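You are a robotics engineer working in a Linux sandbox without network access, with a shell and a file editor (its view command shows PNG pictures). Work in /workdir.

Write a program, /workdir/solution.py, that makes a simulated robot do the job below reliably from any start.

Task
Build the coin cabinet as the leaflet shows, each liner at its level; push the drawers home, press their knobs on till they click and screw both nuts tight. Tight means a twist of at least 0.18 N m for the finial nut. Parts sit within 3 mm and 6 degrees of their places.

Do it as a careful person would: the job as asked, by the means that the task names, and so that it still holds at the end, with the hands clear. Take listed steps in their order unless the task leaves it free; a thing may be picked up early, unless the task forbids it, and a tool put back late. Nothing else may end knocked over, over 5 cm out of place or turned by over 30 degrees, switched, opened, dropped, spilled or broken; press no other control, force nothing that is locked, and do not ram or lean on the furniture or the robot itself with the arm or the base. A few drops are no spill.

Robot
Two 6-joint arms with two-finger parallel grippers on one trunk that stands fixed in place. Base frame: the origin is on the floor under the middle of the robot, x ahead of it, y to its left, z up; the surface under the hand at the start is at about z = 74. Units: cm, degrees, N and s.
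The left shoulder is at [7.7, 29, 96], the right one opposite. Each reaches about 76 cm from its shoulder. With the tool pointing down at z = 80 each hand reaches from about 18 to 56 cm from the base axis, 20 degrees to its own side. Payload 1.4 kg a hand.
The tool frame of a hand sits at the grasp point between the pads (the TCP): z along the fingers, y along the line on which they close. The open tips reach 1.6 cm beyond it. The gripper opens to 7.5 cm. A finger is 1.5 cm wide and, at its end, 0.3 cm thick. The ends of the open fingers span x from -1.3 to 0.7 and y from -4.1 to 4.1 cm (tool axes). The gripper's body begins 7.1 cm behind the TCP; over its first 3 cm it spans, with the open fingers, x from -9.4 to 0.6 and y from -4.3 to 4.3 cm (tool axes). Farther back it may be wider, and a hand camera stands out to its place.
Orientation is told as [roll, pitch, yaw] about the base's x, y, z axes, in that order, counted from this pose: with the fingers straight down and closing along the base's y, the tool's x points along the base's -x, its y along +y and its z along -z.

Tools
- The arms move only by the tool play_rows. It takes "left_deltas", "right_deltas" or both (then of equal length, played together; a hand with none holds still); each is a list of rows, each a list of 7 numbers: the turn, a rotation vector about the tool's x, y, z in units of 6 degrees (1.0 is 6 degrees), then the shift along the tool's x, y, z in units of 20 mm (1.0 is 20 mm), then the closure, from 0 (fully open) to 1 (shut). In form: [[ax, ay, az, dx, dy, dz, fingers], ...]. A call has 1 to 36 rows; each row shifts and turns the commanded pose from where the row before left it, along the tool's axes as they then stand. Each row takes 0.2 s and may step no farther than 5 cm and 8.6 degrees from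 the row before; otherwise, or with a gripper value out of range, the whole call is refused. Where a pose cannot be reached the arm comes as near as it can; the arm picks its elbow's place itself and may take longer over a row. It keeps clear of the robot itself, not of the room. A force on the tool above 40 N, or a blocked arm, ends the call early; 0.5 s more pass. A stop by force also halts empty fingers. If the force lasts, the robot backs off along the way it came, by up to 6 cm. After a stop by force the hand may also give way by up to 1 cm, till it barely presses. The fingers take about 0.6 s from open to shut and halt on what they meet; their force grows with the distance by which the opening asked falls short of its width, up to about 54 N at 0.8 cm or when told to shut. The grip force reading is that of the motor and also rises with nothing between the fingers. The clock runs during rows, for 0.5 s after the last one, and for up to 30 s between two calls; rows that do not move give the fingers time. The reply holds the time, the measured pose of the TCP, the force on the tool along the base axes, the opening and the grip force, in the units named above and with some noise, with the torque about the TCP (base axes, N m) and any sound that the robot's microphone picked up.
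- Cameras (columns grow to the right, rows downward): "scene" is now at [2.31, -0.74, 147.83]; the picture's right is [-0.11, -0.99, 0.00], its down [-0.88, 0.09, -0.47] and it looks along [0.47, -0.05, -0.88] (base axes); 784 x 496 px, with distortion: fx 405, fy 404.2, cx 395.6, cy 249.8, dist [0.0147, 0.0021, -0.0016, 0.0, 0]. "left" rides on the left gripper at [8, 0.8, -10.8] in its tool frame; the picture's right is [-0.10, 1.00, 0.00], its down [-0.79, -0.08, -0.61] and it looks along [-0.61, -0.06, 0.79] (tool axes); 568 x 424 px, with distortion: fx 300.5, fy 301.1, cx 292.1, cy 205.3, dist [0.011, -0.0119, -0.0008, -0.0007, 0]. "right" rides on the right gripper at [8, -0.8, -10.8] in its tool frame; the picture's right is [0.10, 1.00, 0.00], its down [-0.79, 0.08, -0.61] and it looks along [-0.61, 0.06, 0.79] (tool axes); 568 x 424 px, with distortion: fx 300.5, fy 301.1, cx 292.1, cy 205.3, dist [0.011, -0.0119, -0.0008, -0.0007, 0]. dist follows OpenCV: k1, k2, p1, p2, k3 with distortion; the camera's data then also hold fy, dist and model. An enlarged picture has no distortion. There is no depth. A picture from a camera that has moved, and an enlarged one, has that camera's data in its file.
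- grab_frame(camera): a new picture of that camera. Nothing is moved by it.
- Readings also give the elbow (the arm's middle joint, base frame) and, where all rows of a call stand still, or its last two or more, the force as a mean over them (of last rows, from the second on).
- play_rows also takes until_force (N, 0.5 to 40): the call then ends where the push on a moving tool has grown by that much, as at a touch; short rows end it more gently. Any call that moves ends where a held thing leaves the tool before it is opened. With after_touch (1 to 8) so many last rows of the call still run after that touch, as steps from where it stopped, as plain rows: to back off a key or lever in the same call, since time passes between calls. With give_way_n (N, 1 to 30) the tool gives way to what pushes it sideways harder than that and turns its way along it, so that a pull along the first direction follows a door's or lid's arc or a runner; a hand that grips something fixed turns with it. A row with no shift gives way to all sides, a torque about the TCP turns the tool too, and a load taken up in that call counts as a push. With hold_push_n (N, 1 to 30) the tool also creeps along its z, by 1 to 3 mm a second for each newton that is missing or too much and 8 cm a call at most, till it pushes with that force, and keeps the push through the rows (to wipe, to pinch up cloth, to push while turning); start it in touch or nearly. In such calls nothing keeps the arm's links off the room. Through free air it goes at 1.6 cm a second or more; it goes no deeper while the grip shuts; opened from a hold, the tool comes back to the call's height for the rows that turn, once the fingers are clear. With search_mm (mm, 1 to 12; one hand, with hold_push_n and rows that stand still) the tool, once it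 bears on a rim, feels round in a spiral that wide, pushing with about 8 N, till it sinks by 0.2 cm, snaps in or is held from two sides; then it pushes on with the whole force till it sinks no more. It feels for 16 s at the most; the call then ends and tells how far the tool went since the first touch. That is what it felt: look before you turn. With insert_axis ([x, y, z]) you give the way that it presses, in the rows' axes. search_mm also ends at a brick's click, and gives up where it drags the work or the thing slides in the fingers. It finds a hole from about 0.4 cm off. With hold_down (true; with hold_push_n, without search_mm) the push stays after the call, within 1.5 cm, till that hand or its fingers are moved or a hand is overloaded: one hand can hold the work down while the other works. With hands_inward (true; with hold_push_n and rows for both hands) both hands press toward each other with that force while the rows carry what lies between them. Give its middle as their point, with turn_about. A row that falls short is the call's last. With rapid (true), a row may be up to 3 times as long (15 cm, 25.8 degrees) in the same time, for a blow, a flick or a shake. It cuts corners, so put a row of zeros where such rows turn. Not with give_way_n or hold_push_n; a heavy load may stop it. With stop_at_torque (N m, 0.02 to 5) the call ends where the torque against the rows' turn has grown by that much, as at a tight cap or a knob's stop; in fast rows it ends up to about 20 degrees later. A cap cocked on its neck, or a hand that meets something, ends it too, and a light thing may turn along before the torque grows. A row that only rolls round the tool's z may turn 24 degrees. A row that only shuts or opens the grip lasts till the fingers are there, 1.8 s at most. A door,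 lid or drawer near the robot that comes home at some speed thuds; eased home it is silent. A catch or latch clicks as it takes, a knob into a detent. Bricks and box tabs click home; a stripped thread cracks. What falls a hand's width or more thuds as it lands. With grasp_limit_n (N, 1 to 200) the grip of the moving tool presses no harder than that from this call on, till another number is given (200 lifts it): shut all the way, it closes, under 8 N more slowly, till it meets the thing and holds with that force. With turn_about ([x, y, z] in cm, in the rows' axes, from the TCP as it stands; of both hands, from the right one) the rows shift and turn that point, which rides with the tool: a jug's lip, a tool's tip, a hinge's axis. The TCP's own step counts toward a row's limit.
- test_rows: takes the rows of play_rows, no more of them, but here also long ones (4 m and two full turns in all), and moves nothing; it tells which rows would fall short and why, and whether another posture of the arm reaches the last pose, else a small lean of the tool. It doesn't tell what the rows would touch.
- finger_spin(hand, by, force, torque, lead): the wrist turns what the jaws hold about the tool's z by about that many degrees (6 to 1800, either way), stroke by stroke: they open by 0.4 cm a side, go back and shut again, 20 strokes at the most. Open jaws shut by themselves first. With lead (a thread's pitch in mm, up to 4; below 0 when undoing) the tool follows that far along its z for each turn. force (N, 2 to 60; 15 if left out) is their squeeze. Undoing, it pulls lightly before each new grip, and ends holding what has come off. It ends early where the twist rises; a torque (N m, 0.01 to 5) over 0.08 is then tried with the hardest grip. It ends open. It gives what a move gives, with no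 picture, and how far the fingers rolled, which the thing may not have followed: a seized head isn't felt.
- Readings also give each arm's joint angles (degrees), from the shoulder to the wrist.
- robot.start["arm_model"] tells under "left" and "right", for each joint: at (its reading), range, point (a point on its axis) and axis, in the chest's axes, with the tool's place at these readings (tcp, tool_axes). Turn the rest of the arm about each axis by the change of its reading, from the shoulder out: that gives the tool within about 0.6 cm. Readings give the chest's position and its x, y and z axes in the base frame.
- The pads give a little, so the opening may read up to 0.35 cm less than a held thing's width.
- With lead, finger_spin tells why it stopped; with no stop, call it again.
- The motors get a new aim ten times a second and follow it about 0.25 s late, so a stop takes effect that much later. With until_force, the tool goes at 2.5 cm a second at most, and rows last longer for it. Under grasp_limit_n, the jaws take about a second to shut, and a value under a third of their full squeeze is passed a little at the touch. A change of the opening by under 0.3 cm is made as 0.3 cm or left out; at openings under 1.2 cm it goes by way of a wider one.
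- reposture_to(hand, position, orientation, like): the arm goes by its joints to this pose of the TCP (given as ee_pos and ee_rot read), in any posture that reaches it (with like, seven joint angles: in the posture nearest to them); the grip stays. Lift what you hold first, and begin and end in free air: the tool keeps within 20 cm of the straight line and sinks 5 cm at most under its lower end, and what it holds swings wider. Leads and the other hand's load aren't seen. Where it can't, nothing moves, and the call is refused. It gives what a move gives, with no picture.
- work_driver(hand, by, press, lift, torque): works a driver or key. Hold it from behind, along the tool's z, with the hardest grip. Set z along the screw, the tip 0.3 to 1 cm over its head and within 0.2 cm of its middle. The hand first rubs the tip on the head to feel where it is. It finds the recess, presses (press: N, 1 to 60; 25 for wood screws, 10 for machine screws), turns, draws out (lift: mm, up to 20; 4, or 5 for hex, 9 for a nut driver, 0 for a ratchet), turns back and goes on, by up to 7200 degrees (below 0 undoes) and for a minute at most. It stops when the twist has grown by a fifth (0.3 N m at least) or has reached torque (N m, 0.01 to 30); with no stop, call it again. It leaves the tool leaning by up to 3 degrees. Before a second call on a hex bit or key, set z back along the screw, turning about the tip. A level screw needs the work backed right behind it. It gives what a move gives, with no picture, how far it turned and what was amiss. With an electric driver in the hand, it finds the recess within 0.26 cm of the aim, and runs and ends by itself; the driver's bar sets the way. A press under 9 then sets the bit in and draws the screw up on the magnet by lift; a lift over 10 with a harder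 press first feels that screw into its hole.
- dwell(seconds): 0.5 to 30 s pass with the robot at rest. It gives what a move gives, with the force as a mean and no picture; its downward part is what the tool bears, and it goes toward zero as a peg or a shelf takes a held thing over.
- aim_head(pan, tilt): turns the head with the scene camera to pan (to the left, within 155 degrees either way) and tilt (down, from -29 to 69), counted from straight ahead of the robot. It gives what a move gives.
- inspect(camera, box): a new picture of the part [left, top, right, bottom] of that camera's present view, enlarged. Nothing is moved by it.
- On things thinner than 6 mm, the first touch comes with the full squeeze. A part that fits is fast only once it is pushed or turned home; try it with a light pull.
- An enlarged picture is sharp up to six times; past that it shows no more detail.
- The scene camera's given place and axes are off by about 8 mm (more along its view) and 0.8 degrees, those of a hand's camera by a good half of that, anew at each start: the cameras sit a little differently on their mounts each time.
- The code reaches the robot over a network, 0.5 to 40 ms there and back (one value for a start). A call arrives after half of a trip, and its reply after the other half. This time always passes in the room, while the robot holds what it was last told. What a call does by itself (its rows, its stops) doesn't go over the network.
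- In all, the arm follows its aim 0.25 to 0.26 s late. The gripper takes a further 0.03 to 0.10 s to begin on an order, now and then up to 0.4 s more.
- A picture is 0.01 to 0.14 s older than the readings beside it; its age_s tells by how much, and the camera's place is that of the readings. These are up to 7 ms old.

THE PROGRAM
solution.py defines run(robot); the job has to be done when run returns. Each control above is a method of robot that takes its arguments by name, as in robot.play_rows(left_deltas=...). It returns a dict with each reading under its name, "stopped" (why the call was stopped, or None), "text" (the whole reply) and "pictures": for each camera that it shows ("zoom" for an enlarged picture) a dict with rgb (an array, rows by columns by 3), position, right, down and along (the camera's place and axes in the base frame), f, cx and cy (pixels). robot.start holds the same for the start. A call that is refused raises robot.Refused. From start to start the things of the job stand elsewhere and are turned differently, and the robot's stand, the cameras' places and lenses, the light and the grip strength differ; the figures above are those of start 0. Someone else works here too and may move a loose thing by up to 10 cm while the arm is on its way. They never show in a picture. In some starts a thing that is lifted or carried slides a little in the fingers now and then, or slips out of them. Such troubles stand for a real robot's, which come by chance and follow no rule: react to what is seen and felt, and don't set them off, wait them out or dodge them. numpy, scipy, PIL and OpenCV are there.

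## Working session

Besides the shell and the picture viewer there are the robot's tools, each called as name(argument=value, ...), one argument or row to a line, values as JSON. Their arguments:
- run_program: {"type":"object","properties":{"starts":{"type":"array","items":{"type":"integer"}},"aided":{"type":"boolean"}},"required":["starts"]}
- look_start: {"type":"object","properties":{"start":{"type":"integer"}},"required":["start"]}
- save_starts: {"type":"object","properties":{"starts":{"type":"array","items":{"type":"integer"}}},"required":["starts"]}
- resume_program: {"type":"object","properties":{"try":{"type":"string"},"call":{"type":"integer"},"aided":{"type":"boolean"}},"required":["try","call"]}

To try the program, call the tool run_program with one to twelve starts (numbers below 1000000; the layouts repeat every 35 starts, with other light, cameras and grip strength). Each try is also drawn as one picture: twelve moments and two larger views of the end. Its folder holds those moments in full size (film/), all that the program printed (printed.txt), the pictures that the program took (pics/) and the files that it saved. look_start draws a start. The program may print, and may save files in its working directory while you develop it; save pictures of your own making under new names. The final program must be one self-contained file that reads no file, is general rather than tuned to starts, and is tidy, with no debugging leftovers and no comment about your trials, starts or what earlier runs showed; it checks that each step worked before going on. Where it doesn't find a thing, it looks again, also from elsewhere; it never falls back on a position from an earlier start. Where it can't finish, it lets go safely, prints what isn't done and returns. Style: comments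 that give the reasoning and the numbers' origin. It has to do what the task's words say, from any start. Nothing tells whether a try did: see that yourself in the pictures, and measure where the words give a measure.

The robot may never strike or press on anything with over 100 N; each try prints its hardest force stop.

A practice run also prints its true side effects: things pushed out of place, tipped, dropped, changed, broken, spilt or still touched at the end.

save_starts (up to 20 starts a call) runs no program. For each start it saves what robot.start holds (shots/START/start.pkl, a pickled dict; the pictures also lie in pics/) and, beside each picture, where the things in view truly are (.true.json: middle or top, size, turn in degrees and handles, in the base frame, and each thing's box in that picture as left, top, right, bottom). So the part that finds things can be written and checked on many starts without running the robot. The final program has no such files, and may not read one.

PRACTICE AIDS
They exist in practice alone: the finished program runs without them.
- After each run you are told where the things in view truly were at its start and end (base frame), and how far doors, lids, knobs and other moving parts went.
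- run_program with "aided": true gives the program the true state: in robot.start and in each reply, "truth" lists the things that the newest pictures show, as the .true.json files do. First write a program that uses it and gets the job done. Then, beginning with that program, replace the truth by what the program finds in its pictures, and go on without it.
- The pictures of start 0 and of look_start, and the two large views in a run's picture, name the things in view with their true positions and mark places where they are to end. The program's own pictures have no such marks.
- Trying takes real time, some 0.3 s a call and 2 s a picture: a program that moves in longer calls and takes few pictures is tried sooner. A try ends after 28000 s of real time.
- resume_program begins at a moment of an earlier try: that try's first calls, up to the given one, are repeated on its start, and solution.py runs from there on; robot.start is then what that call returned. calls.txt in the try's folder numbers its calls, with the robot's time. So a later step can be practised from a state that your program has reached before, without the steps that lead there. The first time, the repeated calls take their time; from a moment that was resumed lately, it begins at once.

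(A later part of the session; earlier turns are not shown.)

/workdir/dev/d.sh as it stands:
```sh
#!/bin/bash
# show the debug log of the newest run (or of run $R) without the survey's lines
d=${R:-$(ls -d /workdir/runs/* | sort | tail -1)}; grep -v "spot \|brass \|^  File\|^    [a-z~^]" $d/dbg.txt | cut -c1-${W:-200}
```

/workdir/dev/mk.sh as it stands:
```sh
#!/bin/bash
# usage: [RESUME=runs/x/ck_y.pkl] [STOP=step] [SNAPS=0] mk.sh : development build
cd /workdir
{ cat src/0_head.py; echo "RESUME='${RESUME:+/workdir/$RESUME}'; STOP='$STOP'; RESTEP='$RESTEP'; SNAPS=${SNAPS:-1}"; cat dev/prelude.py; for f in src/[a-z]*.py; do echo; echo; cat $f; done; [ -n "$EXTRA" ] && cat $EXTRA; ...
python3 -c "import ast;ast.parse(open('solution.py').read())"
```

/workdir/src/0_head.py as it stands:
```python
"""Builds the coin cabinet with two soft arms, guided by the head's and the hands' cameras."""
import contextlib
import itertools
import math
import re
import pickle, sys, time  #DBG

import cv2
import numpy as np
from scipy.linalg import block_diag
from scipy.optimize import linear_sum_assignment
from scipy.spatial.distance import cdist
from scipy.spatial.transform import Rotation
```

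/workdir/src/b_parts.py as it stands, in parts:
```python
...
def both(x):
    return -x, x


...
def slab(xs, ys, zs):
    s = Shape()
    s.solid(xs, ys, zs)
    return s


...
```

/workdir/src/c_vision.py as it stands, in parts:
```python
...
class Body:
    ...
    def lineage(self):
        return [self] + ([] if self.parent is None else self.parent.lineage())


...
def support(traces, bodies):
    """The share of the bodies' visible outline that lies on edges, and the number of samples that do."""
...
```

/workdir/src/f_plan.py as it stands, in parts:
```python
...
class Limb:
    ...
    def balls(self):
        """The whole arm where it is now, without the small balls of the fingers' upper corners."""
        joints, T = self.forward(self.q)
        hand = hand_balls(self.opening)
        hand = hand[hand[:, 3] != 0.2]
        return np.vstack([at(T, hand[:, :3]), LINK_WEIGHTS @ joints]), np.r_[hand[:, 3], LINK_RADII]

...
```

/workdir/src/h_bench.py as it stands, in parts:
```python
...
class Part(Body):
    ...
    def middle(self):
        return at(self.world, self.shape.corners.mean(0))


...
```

```bash
cd /workdir; sed -n 241,460p src/j_hands.py
```

```text
        raise Trouble(f'no grip on the {part.name} suits its place')

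    def watch(self, arm, point, subjects, postures):
        """Bring the free hand's camera to where it sees the point from another side than the head does.

        The subjects should show round the point, and the other arm needs room at each of its postures.
        """
        turns = [rot(EZ, azimuth) @ rot(EY, 90 + dip) @ rot(EZ, roll)
                 for azimuth in range(-120, 121, 15) for dip in (10, 30, 50, 70) for roll in range(0, 360, 45)]
        # These places in the tool's frame show in the free half of the picture, well beyond the fingertips.
        T = np.array([pose(point, R) @ pose(-np.array(p)) for R in turns for p in ((0, 0, 7), (-2, 0, 11), (-4, 0, 16))])
        q, slack = arm.backward(T)
        eyes = at_many(T, arm.camera.T[:3, 3])
        sine = np.linalg.norm(np.cross(unit(point - eyes), unit(point - self.head.T[:3, 3])), axis=1)
        score = sine - 0.02 * np.linalg.norm(point - eyes, axis=1) - 0.0005 * np.abs(q - arm.q).sum(1)
        order = [k for k in np.argsort(-score) if slack[k] > 8 and sine[k] > 0.5][:400]
        worker, here = arm.other, arm.other.q
        for worker.q in postures + [here]:
            worker.tool.T = worker.forward(worker.q)[1]
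            order = [k for k, room in zip(order, arm.room(q[order], self.obstacles(), FULL_OPENING)) if room > 1.25] if order else []
        centres, radii = worker.balls()
        marks = [at(s.world, s.shape.outline(at(inv(s.world), point + EZ))[0]) for s in subjects]
        marks = [m[np.argsort(np.linalg.norm(m - point, axis=1))[:300:6]] for m in marks]

        def shown(eye, points):
            rays = unit(points - eye)
            along = np.clip((centres - eye) @ rays.T, 0, np.linalg.norm(points - eye, axis=1))
            cut = (np.linalg.norm(eye + along[..., None] * rays - centres[:, None], axis=2) < radii[:, None]).any(0)
            return np.mean(~cut & ~hidden(points, eye, self.things()))

        order = sorted(order[:90], key=lambda k: -score[k] - 0.4 * sum(math.log(shown(eyes[k], m) + 0.02) for m in marks))
        arm.open_to(FULL_OPENING)
        for k in order[:3]:
            log(' watch', arm.name, 'from', eyes[k] - point, 'sine %.2f' % sine[k], [round(shown(eyes[k], m), 2) for m in marks])  #DBG
            if self.travel(arm, q[k], must=False):
                return True
        return False

    def nose(self, part, seat, twin):
        """The corners of the end that goes in first, in the part's frame."""
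        return part.shape.corners[np.argsort(part.shape.corners @ (twin[:3, :3].T @ seat.out))[:4]]

    def see_held(self, arms, seat, points):
        """Measure the held part against its hosts, with a close look at these points of it."""
        self.check_grip(arms[0])
        part = arms[0].held
        around = at(part.world, corners(points.min(0) - 2, points.max(0) + 2))
        if not (self.look(arms, {**seat.hosts, part: IN_HAND}, around, around if isinstance(part.shape, Turned) else None)
                or self.measure(arms, {**{host: 9 * doubt for host, doubt in seat.hosts.items()}, part: SLID})):
            raise Trouble(f'the {part.name} or its place is not seen')

    def line_up(self, arms, seat, twin, within):
        """Hold the part just clear of its seat and square to it, by sight."""
        arm, part = arms[0], arms[0].held
        for _ in range(4):
            self.see_held(arms, seat, self.nose(part, seat, twin))
            goal, points = seat.pose(seat.hover, twin) @ inv(part.T), at(part.T, self.nose(part, seat, twin))
            miss = arm.miss(goal, points)
            log('  line up: miss %.2f' % miss, gap(part.world, seat.pose(seat.hover, twin)) * (1, 1, 1, 57, 57, 57))  #DBG
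            arm.settle(goal, points, within, 3)
            if miss < 3 * within:
                break

    def astray(self, arm, seat, twin):
        """How far the held part's nose lies beside its way in, at the worst corner."""
        part = arm.held
        return arm.miss(seat.pose(seat.depth(part), twin) @ inv(part.T), at(part.T, self.nose(part, seat, twin)))

    def step(self, arm, seat, twin, stride, steer):
        """Move the held part in by the stride and take out the share steer of its sideways error."""
        part = arm.held
        now = seat.depth(part)
        here, *ahead = arm.reach([seat.pose(d, twin) @ inv(part.T) for d in spaced(now, now - stride, 1)])
        arm.play(arm.paced(arm.aim + ahead - here + steer * (here - arm.q), 4))
        log('   step %.2f -> %.2f astray %.2f' % (stride, seat.depth(part), self.astray(arm, seat, twin)), gap(inv(seat.where()) @ part.world, inv(seat.where()) @ seat.pose(seat.depth(part), twin)) * (1, 1, 1, 57, 57, 57), 'lag', (arm.aim - arm.q).round(1), 'F', arm.force)  #DBG
        self.check_grip(arm)
        return now - seat.depth(part)

    def feed(self, arm, seat, twin, depth, stride, steer, patience):
        """Move the held part in to the depth. Returns False if something stops it.

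        patience is by how many cm the part may fall behind its steps; 0.1 cm is 2 to 3 N downward.
        Sideways the arm is softer, and both the steps and the patience grow with that.
        """
        owed, scale = 0.0, np.clip(arm.softness(seat.outward(), arm.tool.T[:3, 3]) / 0.1, 1, 3)
        while (left := seat.depth(arm.held) - depth) > 0.04:
            asked = min(stride * math.sqrt(scale), left + 0.02 + owed)
            owed = max(0, owed + asked - self.step(arm, seat, twin, asked, steer))
            if owed > patience * scale:
                return False
        return True

    def wiggle(self, arm, seat, twin, radius):
        """Rub the part round on what stops it, in three widening turns, until it sinks in."""
        part = arm.held
        now = seat.depth(part)
        nose = at(part.world, self.nose(part, seat, twin).mean(0))
        push = arm.lead(-2.5 * seat.outward(), nose)
        # The arm is stiff upward, so a level seat gets half the radius that way.
        across = np.cross(seat.out, EY) * (1, 1, 0.5)
        for shares in np.linspace(0, 1, 36).reshape(3, 12):
            poses = []
            for share in shares:
                angle, r = 6 * np.pi * share, radius * (0.4 + 0.6 * share)
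                shift = now * seat.out + r * (math.cos(angle) * across + math.sin(angle) * EY)
                poses.append(seat.where() @ pose(shift, rot(seat.out, 3 * r * math.sin(1.6 * angle))) @ twin @ inv(part.T))
            # While the joints keep moving, their friction cancels out: the spiral needs no lead but the push.
            arm.play(arm.reach(poses) + push)
            log('   wiggle %.2f: %.2f' % (radius, seat.depth(part)), gap(inv(seat.where()) @ part.world, inv(seat.where()) @ seat.pose(seat.depth(part), twin)) * (1, 1, 1, 57, 57, 57), 'lag', (arm.aim - arm.q).round(1), 'F', arm.force)  #DBG
            if now - seat.depth(part) > 0.15:
                break
        arm.play(arm.paced([arm.reach(seat.pose(seat.depth(part), twin) @ inv(part.T)) + push], 4))

    def pass_gate(self, arm, seat, twin, gate, steer):
        """Ease the part through a place where it has to fit. Returns whether it went through."""
        beyond = max(gate - 0.6, gate / 2)
        for radius in (0.6, 0.9, 1.2, None):
            if self.feed(arm, seat, twin, beyond, 0.17, steer, 0.3 if radius == 0.6 else 0.4):
                return True
            if radius:
                self.wiggle(arm, seat, twin, radius)
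        return False

    def feed_in(self, arm, seat, stop):
        """Take the part from its hover through the gates and home. Returns whether it got there."""
        part, twin = arm.held, stop.twin
        first = max(seat.gates, default=0)
        # The joints take up their play on the way down; the last errors go just above the first gate.
        self.feed(arm, seat, twin, first + 0.3, 0.25, 0.7, 1.2)
        for _ in range(5 * bool(seat.gates)):
            if self.astray(arm, seat, twin) > 0.08 and seat.depth(part) > first + 0.05:
                self.step(arm, seat, twin, 0.02, 0.7)
        for gate in seat.gates:
            if gate < first and not self.feed(arm, seat, twin, gate + 0.25, 0.8, 0.2, 0.7):
                return False
            if not self.pass_gate(arm, seat, twin, gate, 0.3 if gate == first else 0):
                return False
        self.feed(arm, seat, twin, stop.short + 0.3, 0.8, 0.3 * bool(seat.sink), 0.7)
        # A part that goes all the way is fed on until it bears on its seat.
        self.feed(arm, seat, twin, stop.short or -0.6, 0.17, 0, 0.25)
        if seat.depth(part) > stop.short + 0.3:
            return False
        if seat.sink:
            rest = shifted(seat.pose(seat.depth(part), np.eye(4)), -seat.sink * EZ)
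            self.feed(arm, Seat(lambda: rest), twin, 0, 0.25, 0, 0.6)
        return True

    def let_go(self, arm, host):
        part = arm.held
        arm.relax()
        part.attach(host)
        arm.held = None
        arm.open_to(self.best_opening(arm, part, arm.tool.T, arm.grip))
        arm.slide(drawn_back(arm.tool.T, arm.grip.back + 0.3))

    def put(self, arm, seat, stop, host):
        """Carry the held part to its seat, feed it in and let go."""
        part, twin, arms = arm.held, stop.twin, [arm]
        log('PUT', part.name, arm.name, seat.where()[:3, 3], stop.short)  #DBG
        self.travel(arm, arm.reach(seat.pose(seat.hover + 0.3, twin) @ inv(part.T)))
        if seat.gates:
            way = [seat.pose(d, twin) @ inv(part.T) for d in spaced(seat.hover, stop.short, 5)]
            mouth = at(seat.pose(seat.gates[0], twin), self.nose(part, seat, twin).mean(0))
            if self.watch(arm.other, mouth, [part, *seat.hosts], list(arm.reach(way + [drawn_back(way[-1], arm.grip.back)]))):
                arms.append(arm.other)
        for _ in range(4):
            self.line_up(arms, seat, twin, 0.12 if seat.gates else 0.3)
            if self.feed_in(arm, seat, stop):
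                if not seat.gates:
                    break
                # A host that slid away under the push would have felt the same as a part that went in.
                self.see_held(arms, seat, part.shape.corners)
                log('  fed in: off %.2f' % seat.off(part, stop.short))  #DBG
                if seat.off(part, stop.short) < 0.55:
                    break
            arm.relax()
            arm.slide(shifted(arm.tool.T, seat.outward() * (seat.hover + 0.3 - seat.depth(part))), 4)
        else:
            raise Trouble(f'the {part.name} does not go in')
        self.let_go(arm, host)
        if not self.look(arms, {**seat.hosts, part: spread(0.15, 1)}, at(part.world, part.shape.corners)):
            raise Trouble(f'the {part.name} is not seen in its place')
        log(' placed', part.name, 'off %.2f' % seat.off(part, stop.short), gap(inv(seat.where()) @ part.world, inv(seat.where()) @ seat.pose(stop.short, twin)) * (1, 1, 1, 57, 57, 57))  #DBG

    def push(self, body, point, seat, beyond, doubt):
        """Push the body into its seat, and try to by beyond, with the fingertips at this point of its front."""
        def see():
            if not self.look([arm], {**seat.hosts, body: doubt}, at(body.world, body.shape.corners)):
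                raise Trouble(f'the {body.name} is not seen')

        def move_to(T):
            body.T = T if body.parent is None else inv(body.parent.world) @ T

        # The room is judged with the body at home and the fingers a little short of it.
        now, way_out = body.world, seat.outward() * (seat.depth(body) + 1)
        move_to(seat.where())
        try:
            arm, grip = best_grip(self.arms, [Stop(seat.pose(0.4, pose(point)), way_out)], pokes(), self.obstacles())
        finally:
            move_to(now)
        poke = pose(point) @ grip.T
        self.park(arm.other)
        arm.open_to(grip.width + 2 * SPARE)
        self.travel(arm, arm.reach(seat.pose(seat.depth(body) + 1.3, poke)))
        see()
        arm.settle(seat.pose(seat.depth(body) + 0.6, poke), within=0.2, tries=2)
        arm.slide(seat.pose(0.3, poke), 3)
        arm.settle(seat.pose(-beyond, poke), within=0.08, tries=4)
        log(' pushed', gap(arm.tool.T, seat.pose(0, poke)) * (1, 1, 1, 57, 57, 57), arm.force)  #DBG
        arm.relax()
        arm.slide(seat.pose(2.5, poke))
        move_to(seat.where())
        see()
```

```bash
cd /workdir; cat src/k_job.py src/y_run.py dev/prelude.py; cat dev/b1.py dev/ck.py dev/world.py dev/dry.sh
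```

```text
# ---------------------------------------------------------------------------
# The job, in the leaflet's order
# ---------------------------------------------------------------------------
SITE_X = 40.0       # here both hands reach over the cabinet, and also in front of its lowest drawer
PANEL_X = 51.0      # as far out as this the fingers still close square on a panel that faces the robot
DRAGGED = spread((0.6, 0.6, 0.005), (0.03, 0.03, 2))        # the doubt in a tray that was slid along
LOOSE_FIT = spread((0.08, 0.08, 0.03), (0.4, 0.4, 0.7))     # the play of a part in its seat


class Job(Hands):
    def prepare(self):
        for arm in self.arms:
            self.park(arm)
        self.robot.aim_head(pan=0, tilt=58)
        self.survey(self.overview())
        log('missing', [p.name for p in self.parts if not p.found], self.order)  #DBG
        for arm, tray in zip(self.arms, self.trays.values()):
            self.get_bearings(arm, tray)
            self.park(arm)

    def in_cabinet(self, T):
        return lambda: self.plinth.world @ T

    def site(self):
        """The cabinet's place: midway between the trays, facing the robot and clear of the leaflet."""
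        T = self.between
        x = min(SITE_X, self.fixtures['leaflet'].T[0, 3] - 12.5)
        return flat_pose(*at(T, (x - T[0, 3], 0, 0))[:2], TABLE_Z, yaw_of(T))

    def clear(self, zone, but=()):
        """Set the loose parts aside that lie in the zone."""
        for part in self.parts:
            if part.found and part.parent is None and part is not self.plinth and part not in but:
                balls = skin(part, np.eye(4))
                if clearance(balls[None, :, :3], balls[:, 3], [zone])[0] < 0:
                    log('CLEAR', part.name)  #DBG
                    spots = self.spots(part, [Body('site', slab((-18, 8), both(9.5), (0, 15)), self.site())])
                    self.set_aside(part, spots)

    def set_plinth(self):
        site = self.site()
        self.clear(Body('site', slab(both(7.3), both(9.2), (0, 15)), site))
        for _ in range(5):
            for arm in self.arms:
                self.park(arm)
            seen = self.orient_plinth()
            distance, angle = apart(self.plinth.T, site)[0], wrap(yaw_of(self.plinth.T) - yaw_of(site))
            log('plinth', seen, distance, angle)  #DBG
            if seen and distance < 1.5 and abs(angle) < 5:
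                return
            if not seen and abs(angle) > 90:
                self.plinth.T = self.plinth.T @ flat_pose(0, 0, 0, 180)
            # More than a quarter turn would cross the hands, so a larger one is made in two goes.
            self.carry_plinth(site @ flat_pose(0, 0, 0, angle / 2 if seen and abs(angle) > 105 else 0), 12.5)
        raise Trouble('the plinth does not face the front')

    def turned_site(self):
        """The hand rolls by 118 degrees at most. For its camera to pass over the cabinet when it brings a
        knob, the front has to be turned by some 60 degrees from the line to the right shoulder."""
        T = shifted(self.site(), 1.5 * EX)
        x, y, _ = T[:3, 3] - self.right.base
        return flat_pose(*T[:3, 3], math.degrees(math.atan2(y, x)) - 63)

    def turn_cabinet(self):
        site = self.turned_site()
        self.clear(Body('site', slab(both(7.6), both(9.5), (0, 15)), site))
        for _ in range(2):
            distance, angle = apart(self.plinth.T, site)
            log('cabinet', distance, angle)  #DBG
            if distance < 2.5 and angle < 6:
                return
            for arm in self.arms:
                self.park(arm)
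            self.carry_plinth(site, ROD_TIP - 0.6)

    def fit_part(self, part, seat, host):
        arm, stop = self.fetch(part, seat)
        self.put(arm, seat, stop, host)

    def fit_side(self, side, y):
        seat = Seat(self.in_cabinet(pose((0, y, SIDE_FOOT))), {self.plinth: NUDGED},
                    (ROD_TIP - SIDE_FOOT, PLINTH_HEIGHT - SIDE_FOOT))
        self.fit_part(side, seat, self.plinth)

    def between_sides(self, x, z):
        """The pose at the height z of the cabinet, midway between the sides as they truly stand."""
        def where():
            left, right = (at(side.T, (x, 0, z - SIDE_FOOT)) for side in self.sides)
            return self.plinth.world @ flat_pose(*(left + right)[:2] / 2, z, math.degrees(math.atan2(right[0] - left[0], 2 * ROD_Y)))
        return where

    def carcass(self):
        return {self.plinth: NUDGED, **dict.fromkeys(self.sides, LOOSE_FIT)}

    def fit_back(self):
        mouth = self.between_sides(4.81, TOP_FOOT)
        drop = TOP_FOOT - PLINTH_HEIGHT
        self.fit_part(self.back, Seat(lambda: mouth() @ pose((0, 0, -drop)), self.carcass(), (drop, drop - 0.53)), self.plinth)

    def fit_liner(self, liner, drawer):
        self.fit_part(liner, Seat(lambda: drawer.world @ pose(LINER_SEAT), {drawer: NUDGED}, (DRAWER_WALL - LINER_SEAT[2],)), drawer)

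    def fit_drawer(self, drawer, level):
        # It goes in half a centimetre high, to clear the rails' ends, and is let go where the hand has room.
        shorts = (1.5, 2.5, 3.3) if level > PLINTH_HEIGHT else (1.5, 2.5, 3.5, 4.5)
        self.fit_part(drawer, Seat(self.between_sides(DRAWER_FRONT, level + 0.5), self.carcass(), (DRAWER_LENGTH,),
                                   -EX, shorts, sink=0.5), self.plinth)

    def push_home(self, drawer, level):
        """Push on the drawer's front until it is flush with the sides."""
        seat = Seat(self.between_sides(DRAWER_FRONT, level), self.carcass(), out=-EX)
        for beyond in (0.1, 0.3, 0.6, None):
            log('push home', seat.depth(drawer))  #DBG
            if seat.depth(drawer) < 0.12:
                return
            if beyond is None:
                raise Trouble(f'{drawer.name} does not go home')
            self.push(drawer, (0, 0, 1.3), seat, beyond, spread((0.3, 0.08, 0.04), (0.3, 0.5, 0.7)))

    @contextlib.contextmanager
    def loaded(self, tray):
        """Within this block, what stands on the tray moves with it."""
        riders = [p for p in self.parts if p.found and p.parent is None
                  and np.all(np.abs(at(inv(tray.T), p.middle)[:2]) < tray.shape.hi[0, :2])]
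        for part in riders:
            part.attach(tray)
        try:
            yield
        finally:
            for part in riders:
                part.attach(None)

    def draw_near(self, tray, panel):
        """The fingers cannot close square on a panel at the far end of the reach, and askew it would jam
        in its slot. So its tray is first drawn nearer, by the panel."""
        for _ in range(3):
            distance = panel.T[0, 3] - PANEL_X
            log('DRAW', distance)  #DBG
            if distance < 1.5 or abs(at(inv(tray.T), panel.middle)[0] - 15.2) > 1:
                return
            # The soft arm stays about a centimetre behind.
            pull = -(distance + 1) * tray.T[:3, 0]
            arm, grip = best_grip(self.arms, [Stop(panel.T, pull)], hooks(panel.kind), self.obstacles(panel))
            self.park(arm.other)
            self.close_on(arm, panel, grip, lambda: panel.T @ grip.T, 12)
            before = arm.tool.T[:3, 3]
            arm.slide(shifted(arm.tool.T, pull), 2.5)
            arm.relax()
            with self.loaded(tray):
                tray.T = shifted(tray.T, (arm.tool.T[:3, 3] - before) * (1, 1, 0))
                arm.open_to(grip.width + 2)
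                arm.slide(drawn_back(arm.tool.T, 3.5))
                if not self.look([arm], {tray: DRAGGED}, at(tray.T, tray.shape.corners)):
                    raise Trouble(f'the {tray.name} is not seen')

    def put_back(self, tray):
        """Push a tray that was drawn near back to its place, by the holder of the panel."""
        point = (14.38, 0, 2.3) if tray.kind == 'left tray' else (14.3, -5.6, 1.4)
        for _ in range(3):
            distance = (self.homes[tray] - tray.T)[:3, 3] @ tray.T[:3, 0]
            log('tray off', gap(tray.T, self.homes[tray]) * (1, 1, 1, 57, 57, 57))  #DBG
            if distance < 1.5:
                return
            home = tray.T @ pose((distance, 0, 0))
            with self.loaded(tray):
                self.push(tray, point, Seat(lambda: home, out=-EX), 0, DRAGGED)

    def steps(self):
        steps = [('survey', self.prepare), ('plinth', self.set_plinth),
                 ('draw left', lambda: self.draw_near(self.trays['left tray'], self.back)),
                 ('left side', lambda: self.fit_side(self.sides[0], ROD_Y)),
                 ('right side', lambda: self.fit_side(self.sides[1], -ROD_Y)),
                 ('back', self.fit_back), ('left tray', lambda: self.put_back(self.trays['left tray'])),
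                 ('turn', self.turn_cabinet)]
        for i, (drawer, level) in enumerate(zip(self.drawers, DRAWER_LEVELS)):
            steps += [(f'liner {i + 1}', lambda i=i, d=drawer: self.fit_liner(self.liners[self.order[i]], d)),
                      (f'drawer {i + 1}', lambda d=drawer, z=level: self.fit_drawer(d, z)),
                      (f'push {i + 1}', lambda d=drawer, z=level: self.push_home(d, z))]
        return steps
def run(robot):
    job, resume = dev_job(robot)
    for name, step in job.steps():
        if resume and name != resume:
            continue
        resume = None
        checkpoint(job, name)
        if name == STOP:
            return
        try:
            step()
        except Exception:
            log(traceback.format_exc())
            print('failed at', name, traceback.format_exc()[-200:])
            return
    checkpoint(job, 'end')
import os, traceback, glob, copy
np.set_printoptions(precision=2, suppress=True, linewidth=200)
_log = open('dbg.txt', 'w'); _t0 = time.time(); _snaps = [0]
def log(*a):
    _log.write(' '.join(map(str, a)) + '\n'); _log.flush()
def _draw(view, bodies, blockers):
    im = view.rgb[..., ::-1].copy(); im[view.usable == 0] = im[view.usable == 0] // 4 * 3 + np.uint8([40, 0, 0])
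    for b in bodies:
        t = Trace(view, b, blockers, 4)
        if not t.count: continue
        way, w = t.match(1.0)
        for p, a, c in zip(t.pixels, way, w):
            cv2.circle(im, tuple(int(v) for v in np.rint(p * 16)), 12, (0, 255, 0) if abs(a) < 1.2 and c > 0.15 else (255, 0, 255), -1, cv2.LINE_AA, 4)
    return im
def snap(views, seen, things):
    _snaps[0] += 1
    if SNAPS:
        os.makedirs('s', exist_ok=True)
        ims = [_draw(v, seen, things) for v in views]; h = max(i.shape[0] for i in ims)
        cv2.imwrite('s/%03d.jpg' % _snaps[0], np.hstack([np.pad(i, ((0, h - i.shape[0]), (0, 0), (0, 0))) for i in ims]), [1, 88])
    return '#%d c%d' % (_snaps[0], _R.calls)
class Counted:
    def __init__(s, robot): s.r = robot; s.calls = 0; s.start = robot.start; s.Refused = robot.Refused; s.last = None
    def __getattr__(s, name):
        f = getattr(s.r, name)
        def call(**k):
            out = f(**k); s.calls += 1
            if name not in ('grab_frame', 'inspect'):
                s.last = out
                extra = {n: v for n, v in out.items() if n not in s.start and not n.endswith('mean force') and n not in ('truth',) and 'joints allow' not in n}
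                if out['stopped'] or extra: log('      REPLY', name, out['stopped'], extra)
            return out
        return call
class _P(pickle.Pickler):
    def persistent_id(s, o):
        if isinstance(o, Counted): return 'robot'
        for k, v in SHAPES.items():
            if o is v: return 'shape ' + k
        if isinstance(o, Body) or isinstance(o, Shape) or isinstance(o, Limb) or isinstance(o, View) or isinstance(o, Bench): pass
    def reducer_override(s, o):
        if isinstance(o, type) and globals().get(o.__name__) is o and o.__module__ == __name__: return _cls, (o.__name__,)
        if isinstance(o, View): return _view, (cv2.imencode('.jpg', o.rgb, [1, 97])[1], cv2.imencode('.png', o.usable)[1]), {k: v for k, v in o.__dict__.items() if k not in ('rgb', 'tone', 'usable')}
        return NotImplemented
import types
_m = types.ModuleType('_devmod'); sys.modules['_devmod'] = _m
def _cls(name): return globals()[name]
_cls.__module__ = '_devmod'; _m._cls = _cls
def _view(rgb, usable):
    v = View.__new__(View); v.rgb = cv2.imdecode(rgb, 1); v.usable = cv2.imdecode(usable, 0)
    v.tone = np.log(cv2.GaussianBlur(v.rgb.astype(np.float32), (0, 0), 0.7) + 25.0); return v
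_view.__module__ = '_devmod'; _m._view = _view
def dump(job, *args):
    if SNAPS:
        os.makedirs('s', exist_ok=True); keep = job.grips; job.grips = None
        _P(open('s/%03d.pkl' % (_snaps[0] + 1), 'wb')).dump((job, args)); job.grips = keep
class _U(pickle.Unpickler):
    def persistent_load(s, k): return _R if k == 'robot' else SHAPES[k[6:]]
def checkpoint(job, name):
    keep = job.grips, getattr(job, 'views', None); job.grips = job.views = None
    _P(open('ck_%s.pkl' % name.replace(' ', '_'), 'wb')).dump((job, _R.calls))
    job.grips, job.views = keep
    log('=== CHECKPOINT', name, 'call', _R.calls, 'real %.0f' % (time.time() - _t0), 't', _R.last and _R.last['t'])
def dev_job(robot):
    global _R
    _R = Counted(robot)
    if not RESUME: return Job(_R), None
    job, _R.calls = _U(open(RESUME, 'rb')).load(); job.grips = grip_table()
    if not hasattr(job, 'homes'):
        job.note_trays()
        for h, t in zip(job.holders, job.trays.values()): h.T, h.parent = np.eye(4), t
    return job, RESTEP or os.path.basename(RESUME)[3:-4].replace('_', ' ')
# dry planning of the whole job
exec(open('/workdir/dev/world.py').read())
G=grip_table()
def dry(B):
    B.grips=G; out=[]
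    B.drawers.sort(key=lambda d:(round(at(inv(B.between),d.T[:3,3])[0]/8),d.T[1,3]))
    def routes(p,m):
        a=m.arm; keep=p.T; r=''
        def tr(T):
            q=a.backward(T)[0]; cargo=up=None
            if a.held: cargo=skin(p,a.tool.T); up=p.T[:3,2] if p.kind=='drawer' else None
            w=a.route(q,B.obstacles(a.tool),m.grip.width+.8,cargo,up); put(T); return '!' if w is None else "'"*max(0,len(w)-4)
        def put(T): a.q=a.backward(T)[0]; a.tool.T=a.forward(a.q)[1]
        S=m.start.T@m.grip.T; E=m.end.T@m.grip.T
        r+=tr(drawn_back(S,m.grip.back)).replace('!','?'); put(shifted(S,m.start.out+.3*EZ)); p.parent=a.tool; p.T=inv(m.grip.T); a.held=p
        r+=tr(shifted(E,m.end.out*(1+.3/np.linalg.norm(m.end.out)))); a.held=p.parent=None; p.T=m.end.T; put(drawn_back(E,m.grip.back+.3))
        r+=tr(a.forward(PARK*(a.side,1,1,1,1,1))[1]).replace('!','%'); p.T=keep
        return r
    def draw(tray,panel):
        d=panel.T[0,3]-PANEL_X
        if d<1.5: return
        try: best_grip(B.arms,[Stop(panel.T,-EX*(d+1))],hooks(panel.kind),B.obstacles(panel))
        except Trouble: out.append('NO HOOK')
        with B.loaded(tray): tray.T=shifted(tray.T,-EX*d)
    def back(tray):
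        d=apart(tray.T,B.homes[tray])[0]
        with B.loaded(tray): tray.T=B.homes[tray]
        point = (14.38, 0, 2.3) if tray.kind == 'left tray' else (14.3, -5.6, 1.4)
        try: d>1.5 and best_grip(B.arms,[Stop(tray.T@pose(point)@pose((-.4,0,0)),-EX*(d+1))],pokes(),B.obstacles())
        except Trouble: out.append('NO POKE')
    def place(p,T,host): p.parent=None; p.T=T; p.attach(host)
    def go(p,seat,host):
        r=p.name[:1].upper()+':'
        for _ in range(3):
            ends=seat.stops(p.kind); m=B.plan(p,ends,lambda:B.spots(p)) if p.found else None
            if m is None: r+='NONE'; break
            r+=f'{m.arm.name[0]}{-m.score:.1f}'+routes(p,m)
            if m.end in ends: break
            p.T=m.end.T; r+='>'
        out.append(r); p.found=True; place(p,shifted(seat.where(),-seat.sink*EZ),host)
    def aside(p,spots):
        m=B.plan(p,spots,list); out.append('aside '+(f'{m.arm.name[0]}{-m.score:.1f}' if m else 'NONE'))
        if m: p.T=m.end.T
    def push(body,point,seat,*a):
        try: best_grip(B.arms,[Stop(seat.pose(.4,pose(point)),seat.outward()*5)],pokes(),B.obstacles())
        except Trouble: out.append('NO PUSH')
    B.fit_part=go; B.draw_near=draw; B.put_back=back; B.set_aside=aside
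    B.push_home=lambda d,z: push(d,(0,0,1.3),Seat(B.between_sides(DRAWER_FRONT,z),out=-EX))
    def carry(goal,h):
        for arm in B.arms:
            grips=[Grip(pose(R=rot(EZ,-arm.side*hd)@rot(EY,90+dip)),.5,0,3.3) for hd in range(10,81,10) for dip in (15,30,45)]
            try: best_grip([arm],[Stop(pose(at(T,(0,arm.side*ROD_Y,h))),3.5*EZ) for T in (B.plinth.T,goal)],grips,B.obstacles(B.plinth))
            except Trouble: out.append('NO CARRY')
        B.plinth.T=goal
    B.carry_plinth=carry; B.park=lambda a:None
    B.clear(Body('site', slab(both(7.3), both(9.2), (0, 15)), B.site())); B.plinth.T=B.site()
    for n,s in B.steps()[2:]:
        try: s()
        except Trouble as e: out.append('TROUBLE '+str(e))
    if not any(n=='top' for n,s in B.steps()):
        for k,d in zip(B.knobs,B.drawers): go(k,Seat(lambda:d.world@pose((0,0,KNOB_HOLE),rot(EY,-90)),{},(.7,)),d)
        go(B.top,Seat(B.in_cabinet(pose((0,0,TOP_FOOT))),{},(2.5,)),B.plinth)
        draw(B.trays['right tray'],B.board)
        for n,y in zip(B.nuts,both(ROD_Y)): go(n,Seat(B.in_cabinet(pose((0,y,TOP_FOOT+1.17))),{},(1.4,)),B.plinth)
        go(B.board,Seat(B.in_cabinet(pose((4.78,0,TOP_FOOT+0.3))),{},(0.9,)),B.plinth); back(B.trays['right tray'])
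    return ' '.join(out)
import sys
for i in map(int,sys.argv[1:]):
    t=time.time(); B=world(i); print(i,B.between[:2,3].round(),dry(B),'%.0fs'%(time.time()-t),flush=True)
# offline: load a checkpoint.  usage: exec(open('dev/ck.py').read()); J=load('runs/..../ck_x.pkl')
import glob,os,sys
exec(open('/workdir/src/0_head.py').read())
RESUME='';STOP='';SNAPS=0
os.makedirs('/tmp/ck',exist_ok=True); os.chdir('/tmp/ck')
exec(open('/workdir/dev/prelude.py').read()); os.chdir('/workdir')
for f in sorted(glob.glob('/workdir/src/[a-z]*.py')): exec(compile(open(f).read(),f,'exec'))
def log(*a): print(*a)
class _R: calls=0
def load(p):
    job,_=_U(open(p,'rb')).load(); job.grips=grip_table(); return job
def look(p):
    job,(arms,views,focus)=_U(open(p,'rb')).load(); return job,arms,views,focus
def show(views,bodies,things,sc=1,name='a'):
    ims=[_draw(v,bodies,things) for v in views]; h=max(i.shape[0] for i in ims)
    cv2.imwrite(f'/workdir/v/{name}.jpg',cv2.resize(np.hstack([np.pad(i,((0,h-i.shape[0]),(0,0),(0,0))) for i in ims]),None,fx=sc,fy=sc,interpolation=cv2.INTER_AREA),[1,92])
D=np.array((1,1,1,57.3,57.3,57.3))
exec(open('/workdir/dev/lib.py').read())
def world(i,dx=0,dy=0):
    r=type('R',(),{})(); r.start=pickle.load(open(f'shots/{i}/start.pkl','rb')); B=(Job if 'Job' in globals() else Bench)(r)
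    L=pickle.load(open(f'v/lay{i}.pkl','rb'))
    for p in B.parts+list(B.trays.values()): p.found,p.T=L[p.name]; p.T=shifted(p.T,(dx,dy,0))
    B.fixtures['wall']=Body('wall', slab(both(70), (-60, -34.5), (0, 100)),shifted(L['wall'][1],(dx,dy,0)))
    B.fixtures['leaflet']=Body('leaflet', slab((-0.8, 8), both(SHEET[0] / 2 + 1), (0, SHEET[1] + 1)),shifted(L['leaflet'][1],(dx,dy,0)))
    for a in B.arms: a.q=a.aim=np.array([10*a.side,-30,95,80,0,0.]); a.tool.T=a.forward(a.q)[1]
    B.note_trays()
    B.order=['green','red','blue','orange']
    return B
#!/bin/bash
cd /workdir; a=(); b=(); for i in "$@"; do if ((i%2)); then a+=($i); else b+=($i); fi; done
export OMP_NUM_THREADS=1 OPENBLAS_NUM_THREADS=1
python3 dev/b1.py ${a[@]} > v/o1.txt 2>&1 & python3 dev/b1.py ${b[@]} > v/o2.txt 2>&1; wait; cat v/o1.txt v/o2.txt | sort -n
```

View /workdir/start0/pics/000_scene.png

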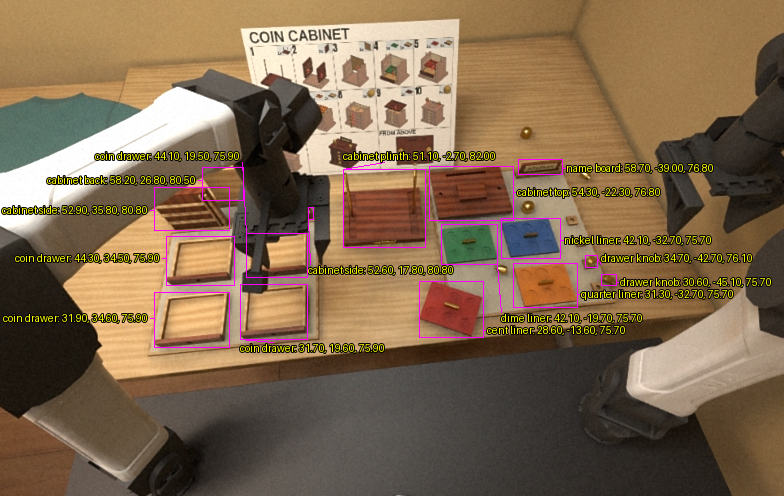

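```bash
cd /workdir; ls runs | tail -30; ls v | head -80; ls dev; R=runs/025_start0 W=200 dev/d.sh | grep -v "   step\|^travel" | tail -70
```

```text
007_start11
007_start2
007_start3
007_start4
007_start5
007_start6
007_start7
007_start8
007_start9
008_start0
009_start0
010_start0
011_start15
011_start5
012_start5
013_start5
014_start0
015_start0
016_start0
017_start0
018_start0
019_start0
020_start0
021_start1
022_start1
023_start1
024_start0
024_start1
025_start0
025_start1
a.jpg
a.png
b.png
camfit.pkl
lay0.pkl
lay1.pkl
lay10.pkl
lay11.pkl
lay2.pkl
lay3.pkl
lay4.pkl
lay5.pkl
lay6.pkl
lay7.pkl
lay8.pkl
lay9.pkl
m0.png
m12.png
m18.png
m24.png
m30.png
m6.png
o1.txt
o2.txt
state.pkl
G.json
b1.py
b2.py
b3.py
b4.py
b5.py
b6.py
ck.py
d.sh
dry.sh
e0.py
e1.py
e2.py
e3.py
e4.py
e5.py
e6.py
ed.py
ex.py
f1.py
g1.py
g2.py
g3.py
geo.py
k1.py
k2.py
k3.py
l1.py
l2.py
lib.py
mk.sh
p1.py
p2.py
pa
prelude.py
s1.py
sh.py
t1.py
t2.py
world.py
x1.py
TAKE drawer 1 right score -0.9 tcp [0.4  1.82 2.9 ] z [ 0.    0.5  -0.87] x [ 0.   -0.87 -0.5 ] to [31.29  2.28 76.19] -22
 look #38 c395 True right [-0.03 -0.03  0.02 -0.09  0.   -0.14] 
      drawer 1 [0.02 0.07 0.   0.48 0.75 0.05] 0.99/259 1.00/54 | 97 79 86 97 90
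 at grip, miss [ 0.    0.02  0.05  0.33  0.05 -0.05] opening 2.59
 closed 0.67 [0.   0.11 0.04 0.43 0.05 0.04]
PUT drawer 1 right [35.47  0.61 76.18] 4.5
 watch left from [ 5.16 25.05 15.03] sine 0.92 [np.float64(0.72), np.float64(0.64), np.float64(0.18), np.float64(0.58)]
 look #39 c407 True right [-0.2  -0.08 -0.07 -0.24  0.32  0.15] left [ 0.18  0.01 -0.1   0.14 -0.34  0.02] 
      plinth [-0.17  0.16  0.    0.01 -0.01 -0.21] 1.00/19 0.88/247 1.00/21 
      left side [ 0.16 -0.    0.02 -0.18 -0.61  0.82] 0.96/205 0.96/192 0.84/31 
      right side [ 0.09 -0.04 -0.03 -0.29 -0.08 -0.04] 0.00/0 0.66/148 0.93/25 
      drawer 1 [-0.11  0.    0.03  0.43  0.05  0.02] 0.98/305 0.92/259 0.00/0 | 73 85 80 96 97 63 0
  line up: miss 0.82 [-0.72  0.    0.36 -0.18  0.15  0.63]
 look #40 c412 True right [ 0.06 -0.09 -0.03 -0.23 -0.09 -0.33] left [-0.    0.02  0.01  0.02 -0.04 -0.11] 
      plinth [ 0.    0.    0.    0.01 -0.01  0.12] 1.00/20 0.97/231 1.00/11 
      left side [ 0.02  0.01  0.01 -0.03 -0.24 -0.1 ] 0.95/225 0.92/184 0.97/30 
      right side [-0.02 -0.03 -0.01 -0.22 -0.26  0.34] 0.00/0 0.70/155 1.00/29 
      drawer 1 [-0.01 -0.    0.02  0.03 -0.07 -0.03] 0.98/311 0.88/235 0.00/0 | 75 85 83 61 95 92 66
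  line up: miss 0.12 [ 0.11  0.06 -0.05 -0.06 -0.12 -0.43]
 look #41 c433 True right [-0.05 -0.02  0.03  0.02 -0.01  0.34] left [ 0.02  0.02 -0.01  0.1   0.02  0.1 ] 
      plinth [ 0.03  0.05  0.    0.01  0.01 -0.11] 1.00/11 0.90/203 0.25/1 
      left side [-0.02  0.03 -0.02  0.43  0.22  0.27] 0.93/367 0.91/182 0.00/0 
      right side [ 0.08 -0.02 -0.03 -0.09  0.67  0.39] 0.96/27 0.77/85 0.00/0 
      drawer 1 [-0.   -0.01  0.    0.27  0.11 -0.13] 0.95/287 0.93/101 0.84/76 | 75 87 95 92 100 90 0
  fed in: off 0.15
 look #42 c439 True right [-0.06 -0.05 -0.03 -0.26 -0.05  0.07] left [ 0.01  0.01  0.01  0.    0.05 -0.03] 
      plinth [0.04 0.01 0.   0.01 0.   0.27] 1.00/13 0.96/220 0.66/27 
      left side [-0.01 -0.02  0.02 -0.32 -0.11 -0.27] 0.98/327 0.93/191 0.86/6 
      right side [-0.1  -0.01 -0.    0.24 -0.66  1.21] 0.91/60 0.67/114 0.00/0 
      drawer 1 [ 0.1  -0.01 -0.13  0.19 -0.3  -0.39] 0.95/328 0.94/150 0.84/114 | 77 91 96 95 71 100 95
 placed drawer 1 off 0.17 [ 0.03  0.04 -0.48 -0.04 -0.7   0.17]
=== CHECKPOINT push 1 call 439 real 390 t 486.0
push home 4.469616889225641
GRIP right -0.44227648895143545 [-1.04 -0.    1.38] z [ 0.26  0.   -0.97] x [0.97 0.   0.26]
 look #43 c444 True right [ 0.11 -0.02 -0.16  0.05 -0.37 -0.3 ] 
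      plinth [-0.08 -0.03  0.    0.    0.   -0.13] 0.82/58 0.37/33 
      left side [-0.01 -0.02 -0.    0.01  0.09 -0.37] 0.00/0 0.95/177 
      right side [ 0.08 -0.   -0.01 -0.07 -0.08 -1.7 ] 0.93/53 0.74/92 
      drawer 1 [-0.02  0.06  0.02  0.06  0.68 -0.02] 0.72/265 1.00/27 | 87 96 100 100
 pushed [ 0.15 -0.02 -0.    0.3  -0.03 -0.09] [-0.4  1.9  2. ]
 look #44 c453 True right [ 0.05 -0.08 -0.1  -0.23 -0.22  0.03] 
      plinth [ 0.01 -0.05  0.   -0.01  0.01  0.09] 0.92/101 0.59/19 
      left side [ 0.05 -0.   -0.01  0.06 -0.19 -0.25] 0.93/102 0.90/161 
      right side [-0.04 -0.01  0.01  0.09  0.14 -0.31] 1.00/132 0.66/111 
      drawer 1 [-0.13 -0.05  0.04 -0.08  0.41  0.07] 0.98/334 0.85/23 | 51 100 100 50
push home 0.12971575547764047
GRIP right -0.35879203846735885 [-1.36 -0.    1.06] z [ 0.5   0.   -0.87] x [0.87 0.   0.5 ]
 look #45 c457 True right [ 0.04  0.05 -0.05  0.21 -0.06  0.02] 
      plinth [-0.01  0.13  0.    0.    0.01  0.26] 0.96/238 0.31/36 
      left side [ 0.   -0.01  0.01  0.07  0.16  0.2 ] 0.94/174 0.93/308 
      right side [ 0.01 -0.01  0.    0.19 -0.08 -0.21] 0.99/198 0.61/148 
      drawer 1 [ 0.05 -0.01 -0.03  0.07 -0.29 -0.24] 0.98/275 1.00/48 | 79 100 90 54
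 pushed [ 0.25 -0.12 -0.07 -0.06 -0.05  0.39] [ 0.   1.3 -0.1]
 look #46 c465 True right [ 0.01  0.03 -0.    0.16 -0.06 -0.07] 
      plinth [ 0.02 -0.02  0.   -0.    0.   -0.2 ] 0.89/222 0.42/72 
      left side [-0.04  0.03 -0.01  0.03  0.04  0.18] 0.92/137 0.90/337 
      right side [-0.    0.01  0.01 -0.13  0.18  0.13] 0.96/164 0.65/180 
      drawer 1 [-0.01 -0.02  0.01  0.01  0.2   0.06] 0.93/243 1.00/82 | 77 100 87 58
push home -0.005357276052180282
=== CHECKPOINT liner 2 call 465 real 409 t 515.3
TAKE red liner right score -4.8 tcp [0.   0.18 2.6 ] z [ 0.   -0.5  -0.87] x [ 0.    0.87 -0.5 ] to [30.91 18.62 74.8 ] 180
      REPLY play_rows None {'the right forearm leant on something, up to 27 N': ''}
 look #47 c469 True right [ 0.18  0.09  0.04 -0.24 -0.02  0.5 ] 
      red liner [-0.34 -0.31  0.01  0.21 -0.16 -0.05] 0.98/365 0.99/390 | 91 77 78 88 80 93 100
      REPLY play_rows stopped in row 3 (right hand): the arm was blocked (forearm on something outside); the commanded pose is now the measured one {'the right forearm leant on something, up to 36 N':
Traceback (most recent call last):
<run_path>.Trouble: the right arm stopped in row 3 (right hand): the arm was blocked (forearm on something outside); the commanded pose is now the measured one
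```

```bash
cd /workdir; dev/pa <<'E'
@@ h_
<<<<
        """Remember where the trays belong. The wall is 35 cm to the right of the right one's middle."""
====
        """Remember where the trays belong. The wall is 34.5 cm to the right of the right one's middle;
        it gets 2.5 cm more, since the wrist is bulkier sideways than its balls."""
>>>>
<<<<
(-60, -34.5)
====
(-60, -32)
>>>>
<<<<
        good = all(share > enough and count >= 12 for share, count in [support(traces, g) for g in [seen, *([b] for b in focus)]])
====
        # A tray's own outline is faint, so what stands on it counts with it.
        groups = [seen] + [[p for p in seen if b in p.lineage()] if b in self.trays.values() else [b] for b in focus]
        good = all(share > enough and count >= 12 for share, count in (support(traces, group) for group in groups))
>>>>
@@ dev/prelude.py
<<<<
    if not hasattr(job, 'homes'):
====
    job.fixtures['wall'].shape = slab(both(70), (-60, -32), (0, 100))
    if not hasattr(job, 'homes'):
>>>>
E
RESUME=runs/025_start0/ck_liner_2.pkl dev/mk.sh; cat dev/d.sh dev/sh.py
```

```text
#!/bin/bash
# show the debug log of the newest run (or of run $R) without the survey's lines
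d=${R:-$(ls -d /workdir/runs/* | sort | tail -1)}; grep -v "spot \|brass \|^  File\|^    [a-z~^]" $d/dbg.txt | cut -c1-${W:-200}
#!/usr/bin/env python3
# usage: sh.py [-s scale] [-r run] n1 n2 ... : stack look snapshots into v/a.jpg
import sys,glob,cv2,numpy as np
a=sys.argv[1:]; sc=0.7; d=sorted(glob.glob('/workdir/runs/*'))[-1]
while a[0][0]=='-':
    if a[0]=='-s': sc=float(a[1])
    else: d=glob.glob('/workdir/runs/'+a[1])[0]
    a=a[2:]
I=[cv2.imread(f'{d}/s/{int(n):03d}.jpg') for n in a]; rows=[[]]
for i in I:
    if rows[-1] and sum(x.shape[1] for x in rows[-1])+i.shape[1]>1950: rows.append([])
    rows[-1].append(i)
rows=[np.hstack([np.pad(i,((0,max(x.shape[0] for x in r)-i.shape[0]),(0,0),(0,0))) for i in r]) for r in rows]
w=max(r.shape[1] for r in rows)
cv2.imwrite('/workdir/v/a.jpg',cv2.resize(np.vstack([np.pad(r,((0,0),(0,w-r.shape[1]),(0,0))) for r in rows]),None,fx=sc,fy=sc,interpolation=cv2.INTER_AREA),[1,92])
```

resume_program(
  try="runs/025_start0",
  call=465,
)

```text
start 0: the program ran to its end; ended at 1070 s after 501 calls; force stops 0; side effects: none; picture: runs/026_start0/film.png
truly, at the start (base frame, cm): cabinet plinth middle [51.1, -2.7, 82.0], turned -92.0 degrees; cabinet side middle [52.9, 35.8, 80.8], turned 179.0 degrees; cabinet side middle [52.6, 17.8, 80.8], turned 179.0 degrees; cabinet back middle [58.2, 26.8, 80.5], turned -91.0 degrees; coin drawer middle [31.9, 34.6, 75.9], turned -91.0 degrees; dime liner middle [42.1, -19.7, 75.7], turned -90.0 degrees; coin drawer middle [31.7, 19.6, 75.9], turned -91.0 degrees; cent liner middle [28.6, -13.6, 75.7], turned -116.0 degrees; coin drawer middle [44.3, 34.5, 75.9], turned -91.0 degrees; nickel liner middle [42.1, -32.7, 75.7], turned -90.0 degrees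; coin drawer middle [44.1, 19.5, 75.9], turned -91.0 degrees; quarter liner middle [31.3, -32.7, 75.7], turned -90.0 degrees; cabinet top middle [54.3, -22.3, 76.8], turned -90.0 degrees; name board middle [58.7, -39.0, 76.8], turned -90.0 degrees; drawer knob middle [30.6, -45.1, 75.7], turned -134.0 degrees; drawer knob middle [34.7, -42.7, 76.1], turned -90.0 degrees
truly, at the end (base frame, cm): cabinet plinth middle [40.5, -1.3, 82.0], turned -112.0 degrees; cabinet side middle [42.9, 4.5, 81.4], turned -112.0 degrees; cabinet side middle [38.2, -7.2, 81.4], turned 68.0 degrees; cabinet back middle [44.9, -3.1, 81.5], turned -112.0 degrees; coin drawer middle [39.9, -1.0, 79.9], turned -112.0 degrees; coin drawer middle [39.9, -1.1, 76.9], turned -112.0 degrees; coin drawer middle [39.9, -1.0, 85.5], turned -112.0 degrees; coin drawer middle [39.9, -1.0, 82.7], turned -112.0 degrees; quarter liner middle [40.0, -1.0, 85.7], turned -112.0 degrees; cabinet top middle [54.3, -22.3, 76.8], turned -90.0 degrees; name board middle [58.7, -39.0, 76.8], turned -90.0 degrees; drawer knob middle [30.7, -45.2, 75.7], turned -44.0 degrees; drawer knob middle [34.7, -42.7, 76.1], turned -90.0 degrees; drawer knob middle [35.5, -24.8, 75.7], turned -26.0 degrees; drawer knob middle [56.8, -49.9, 74.9], turned 120.0 degrees; finial nut middle [49.3, -34.1, 75.9], turned -54.0 degrees
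```

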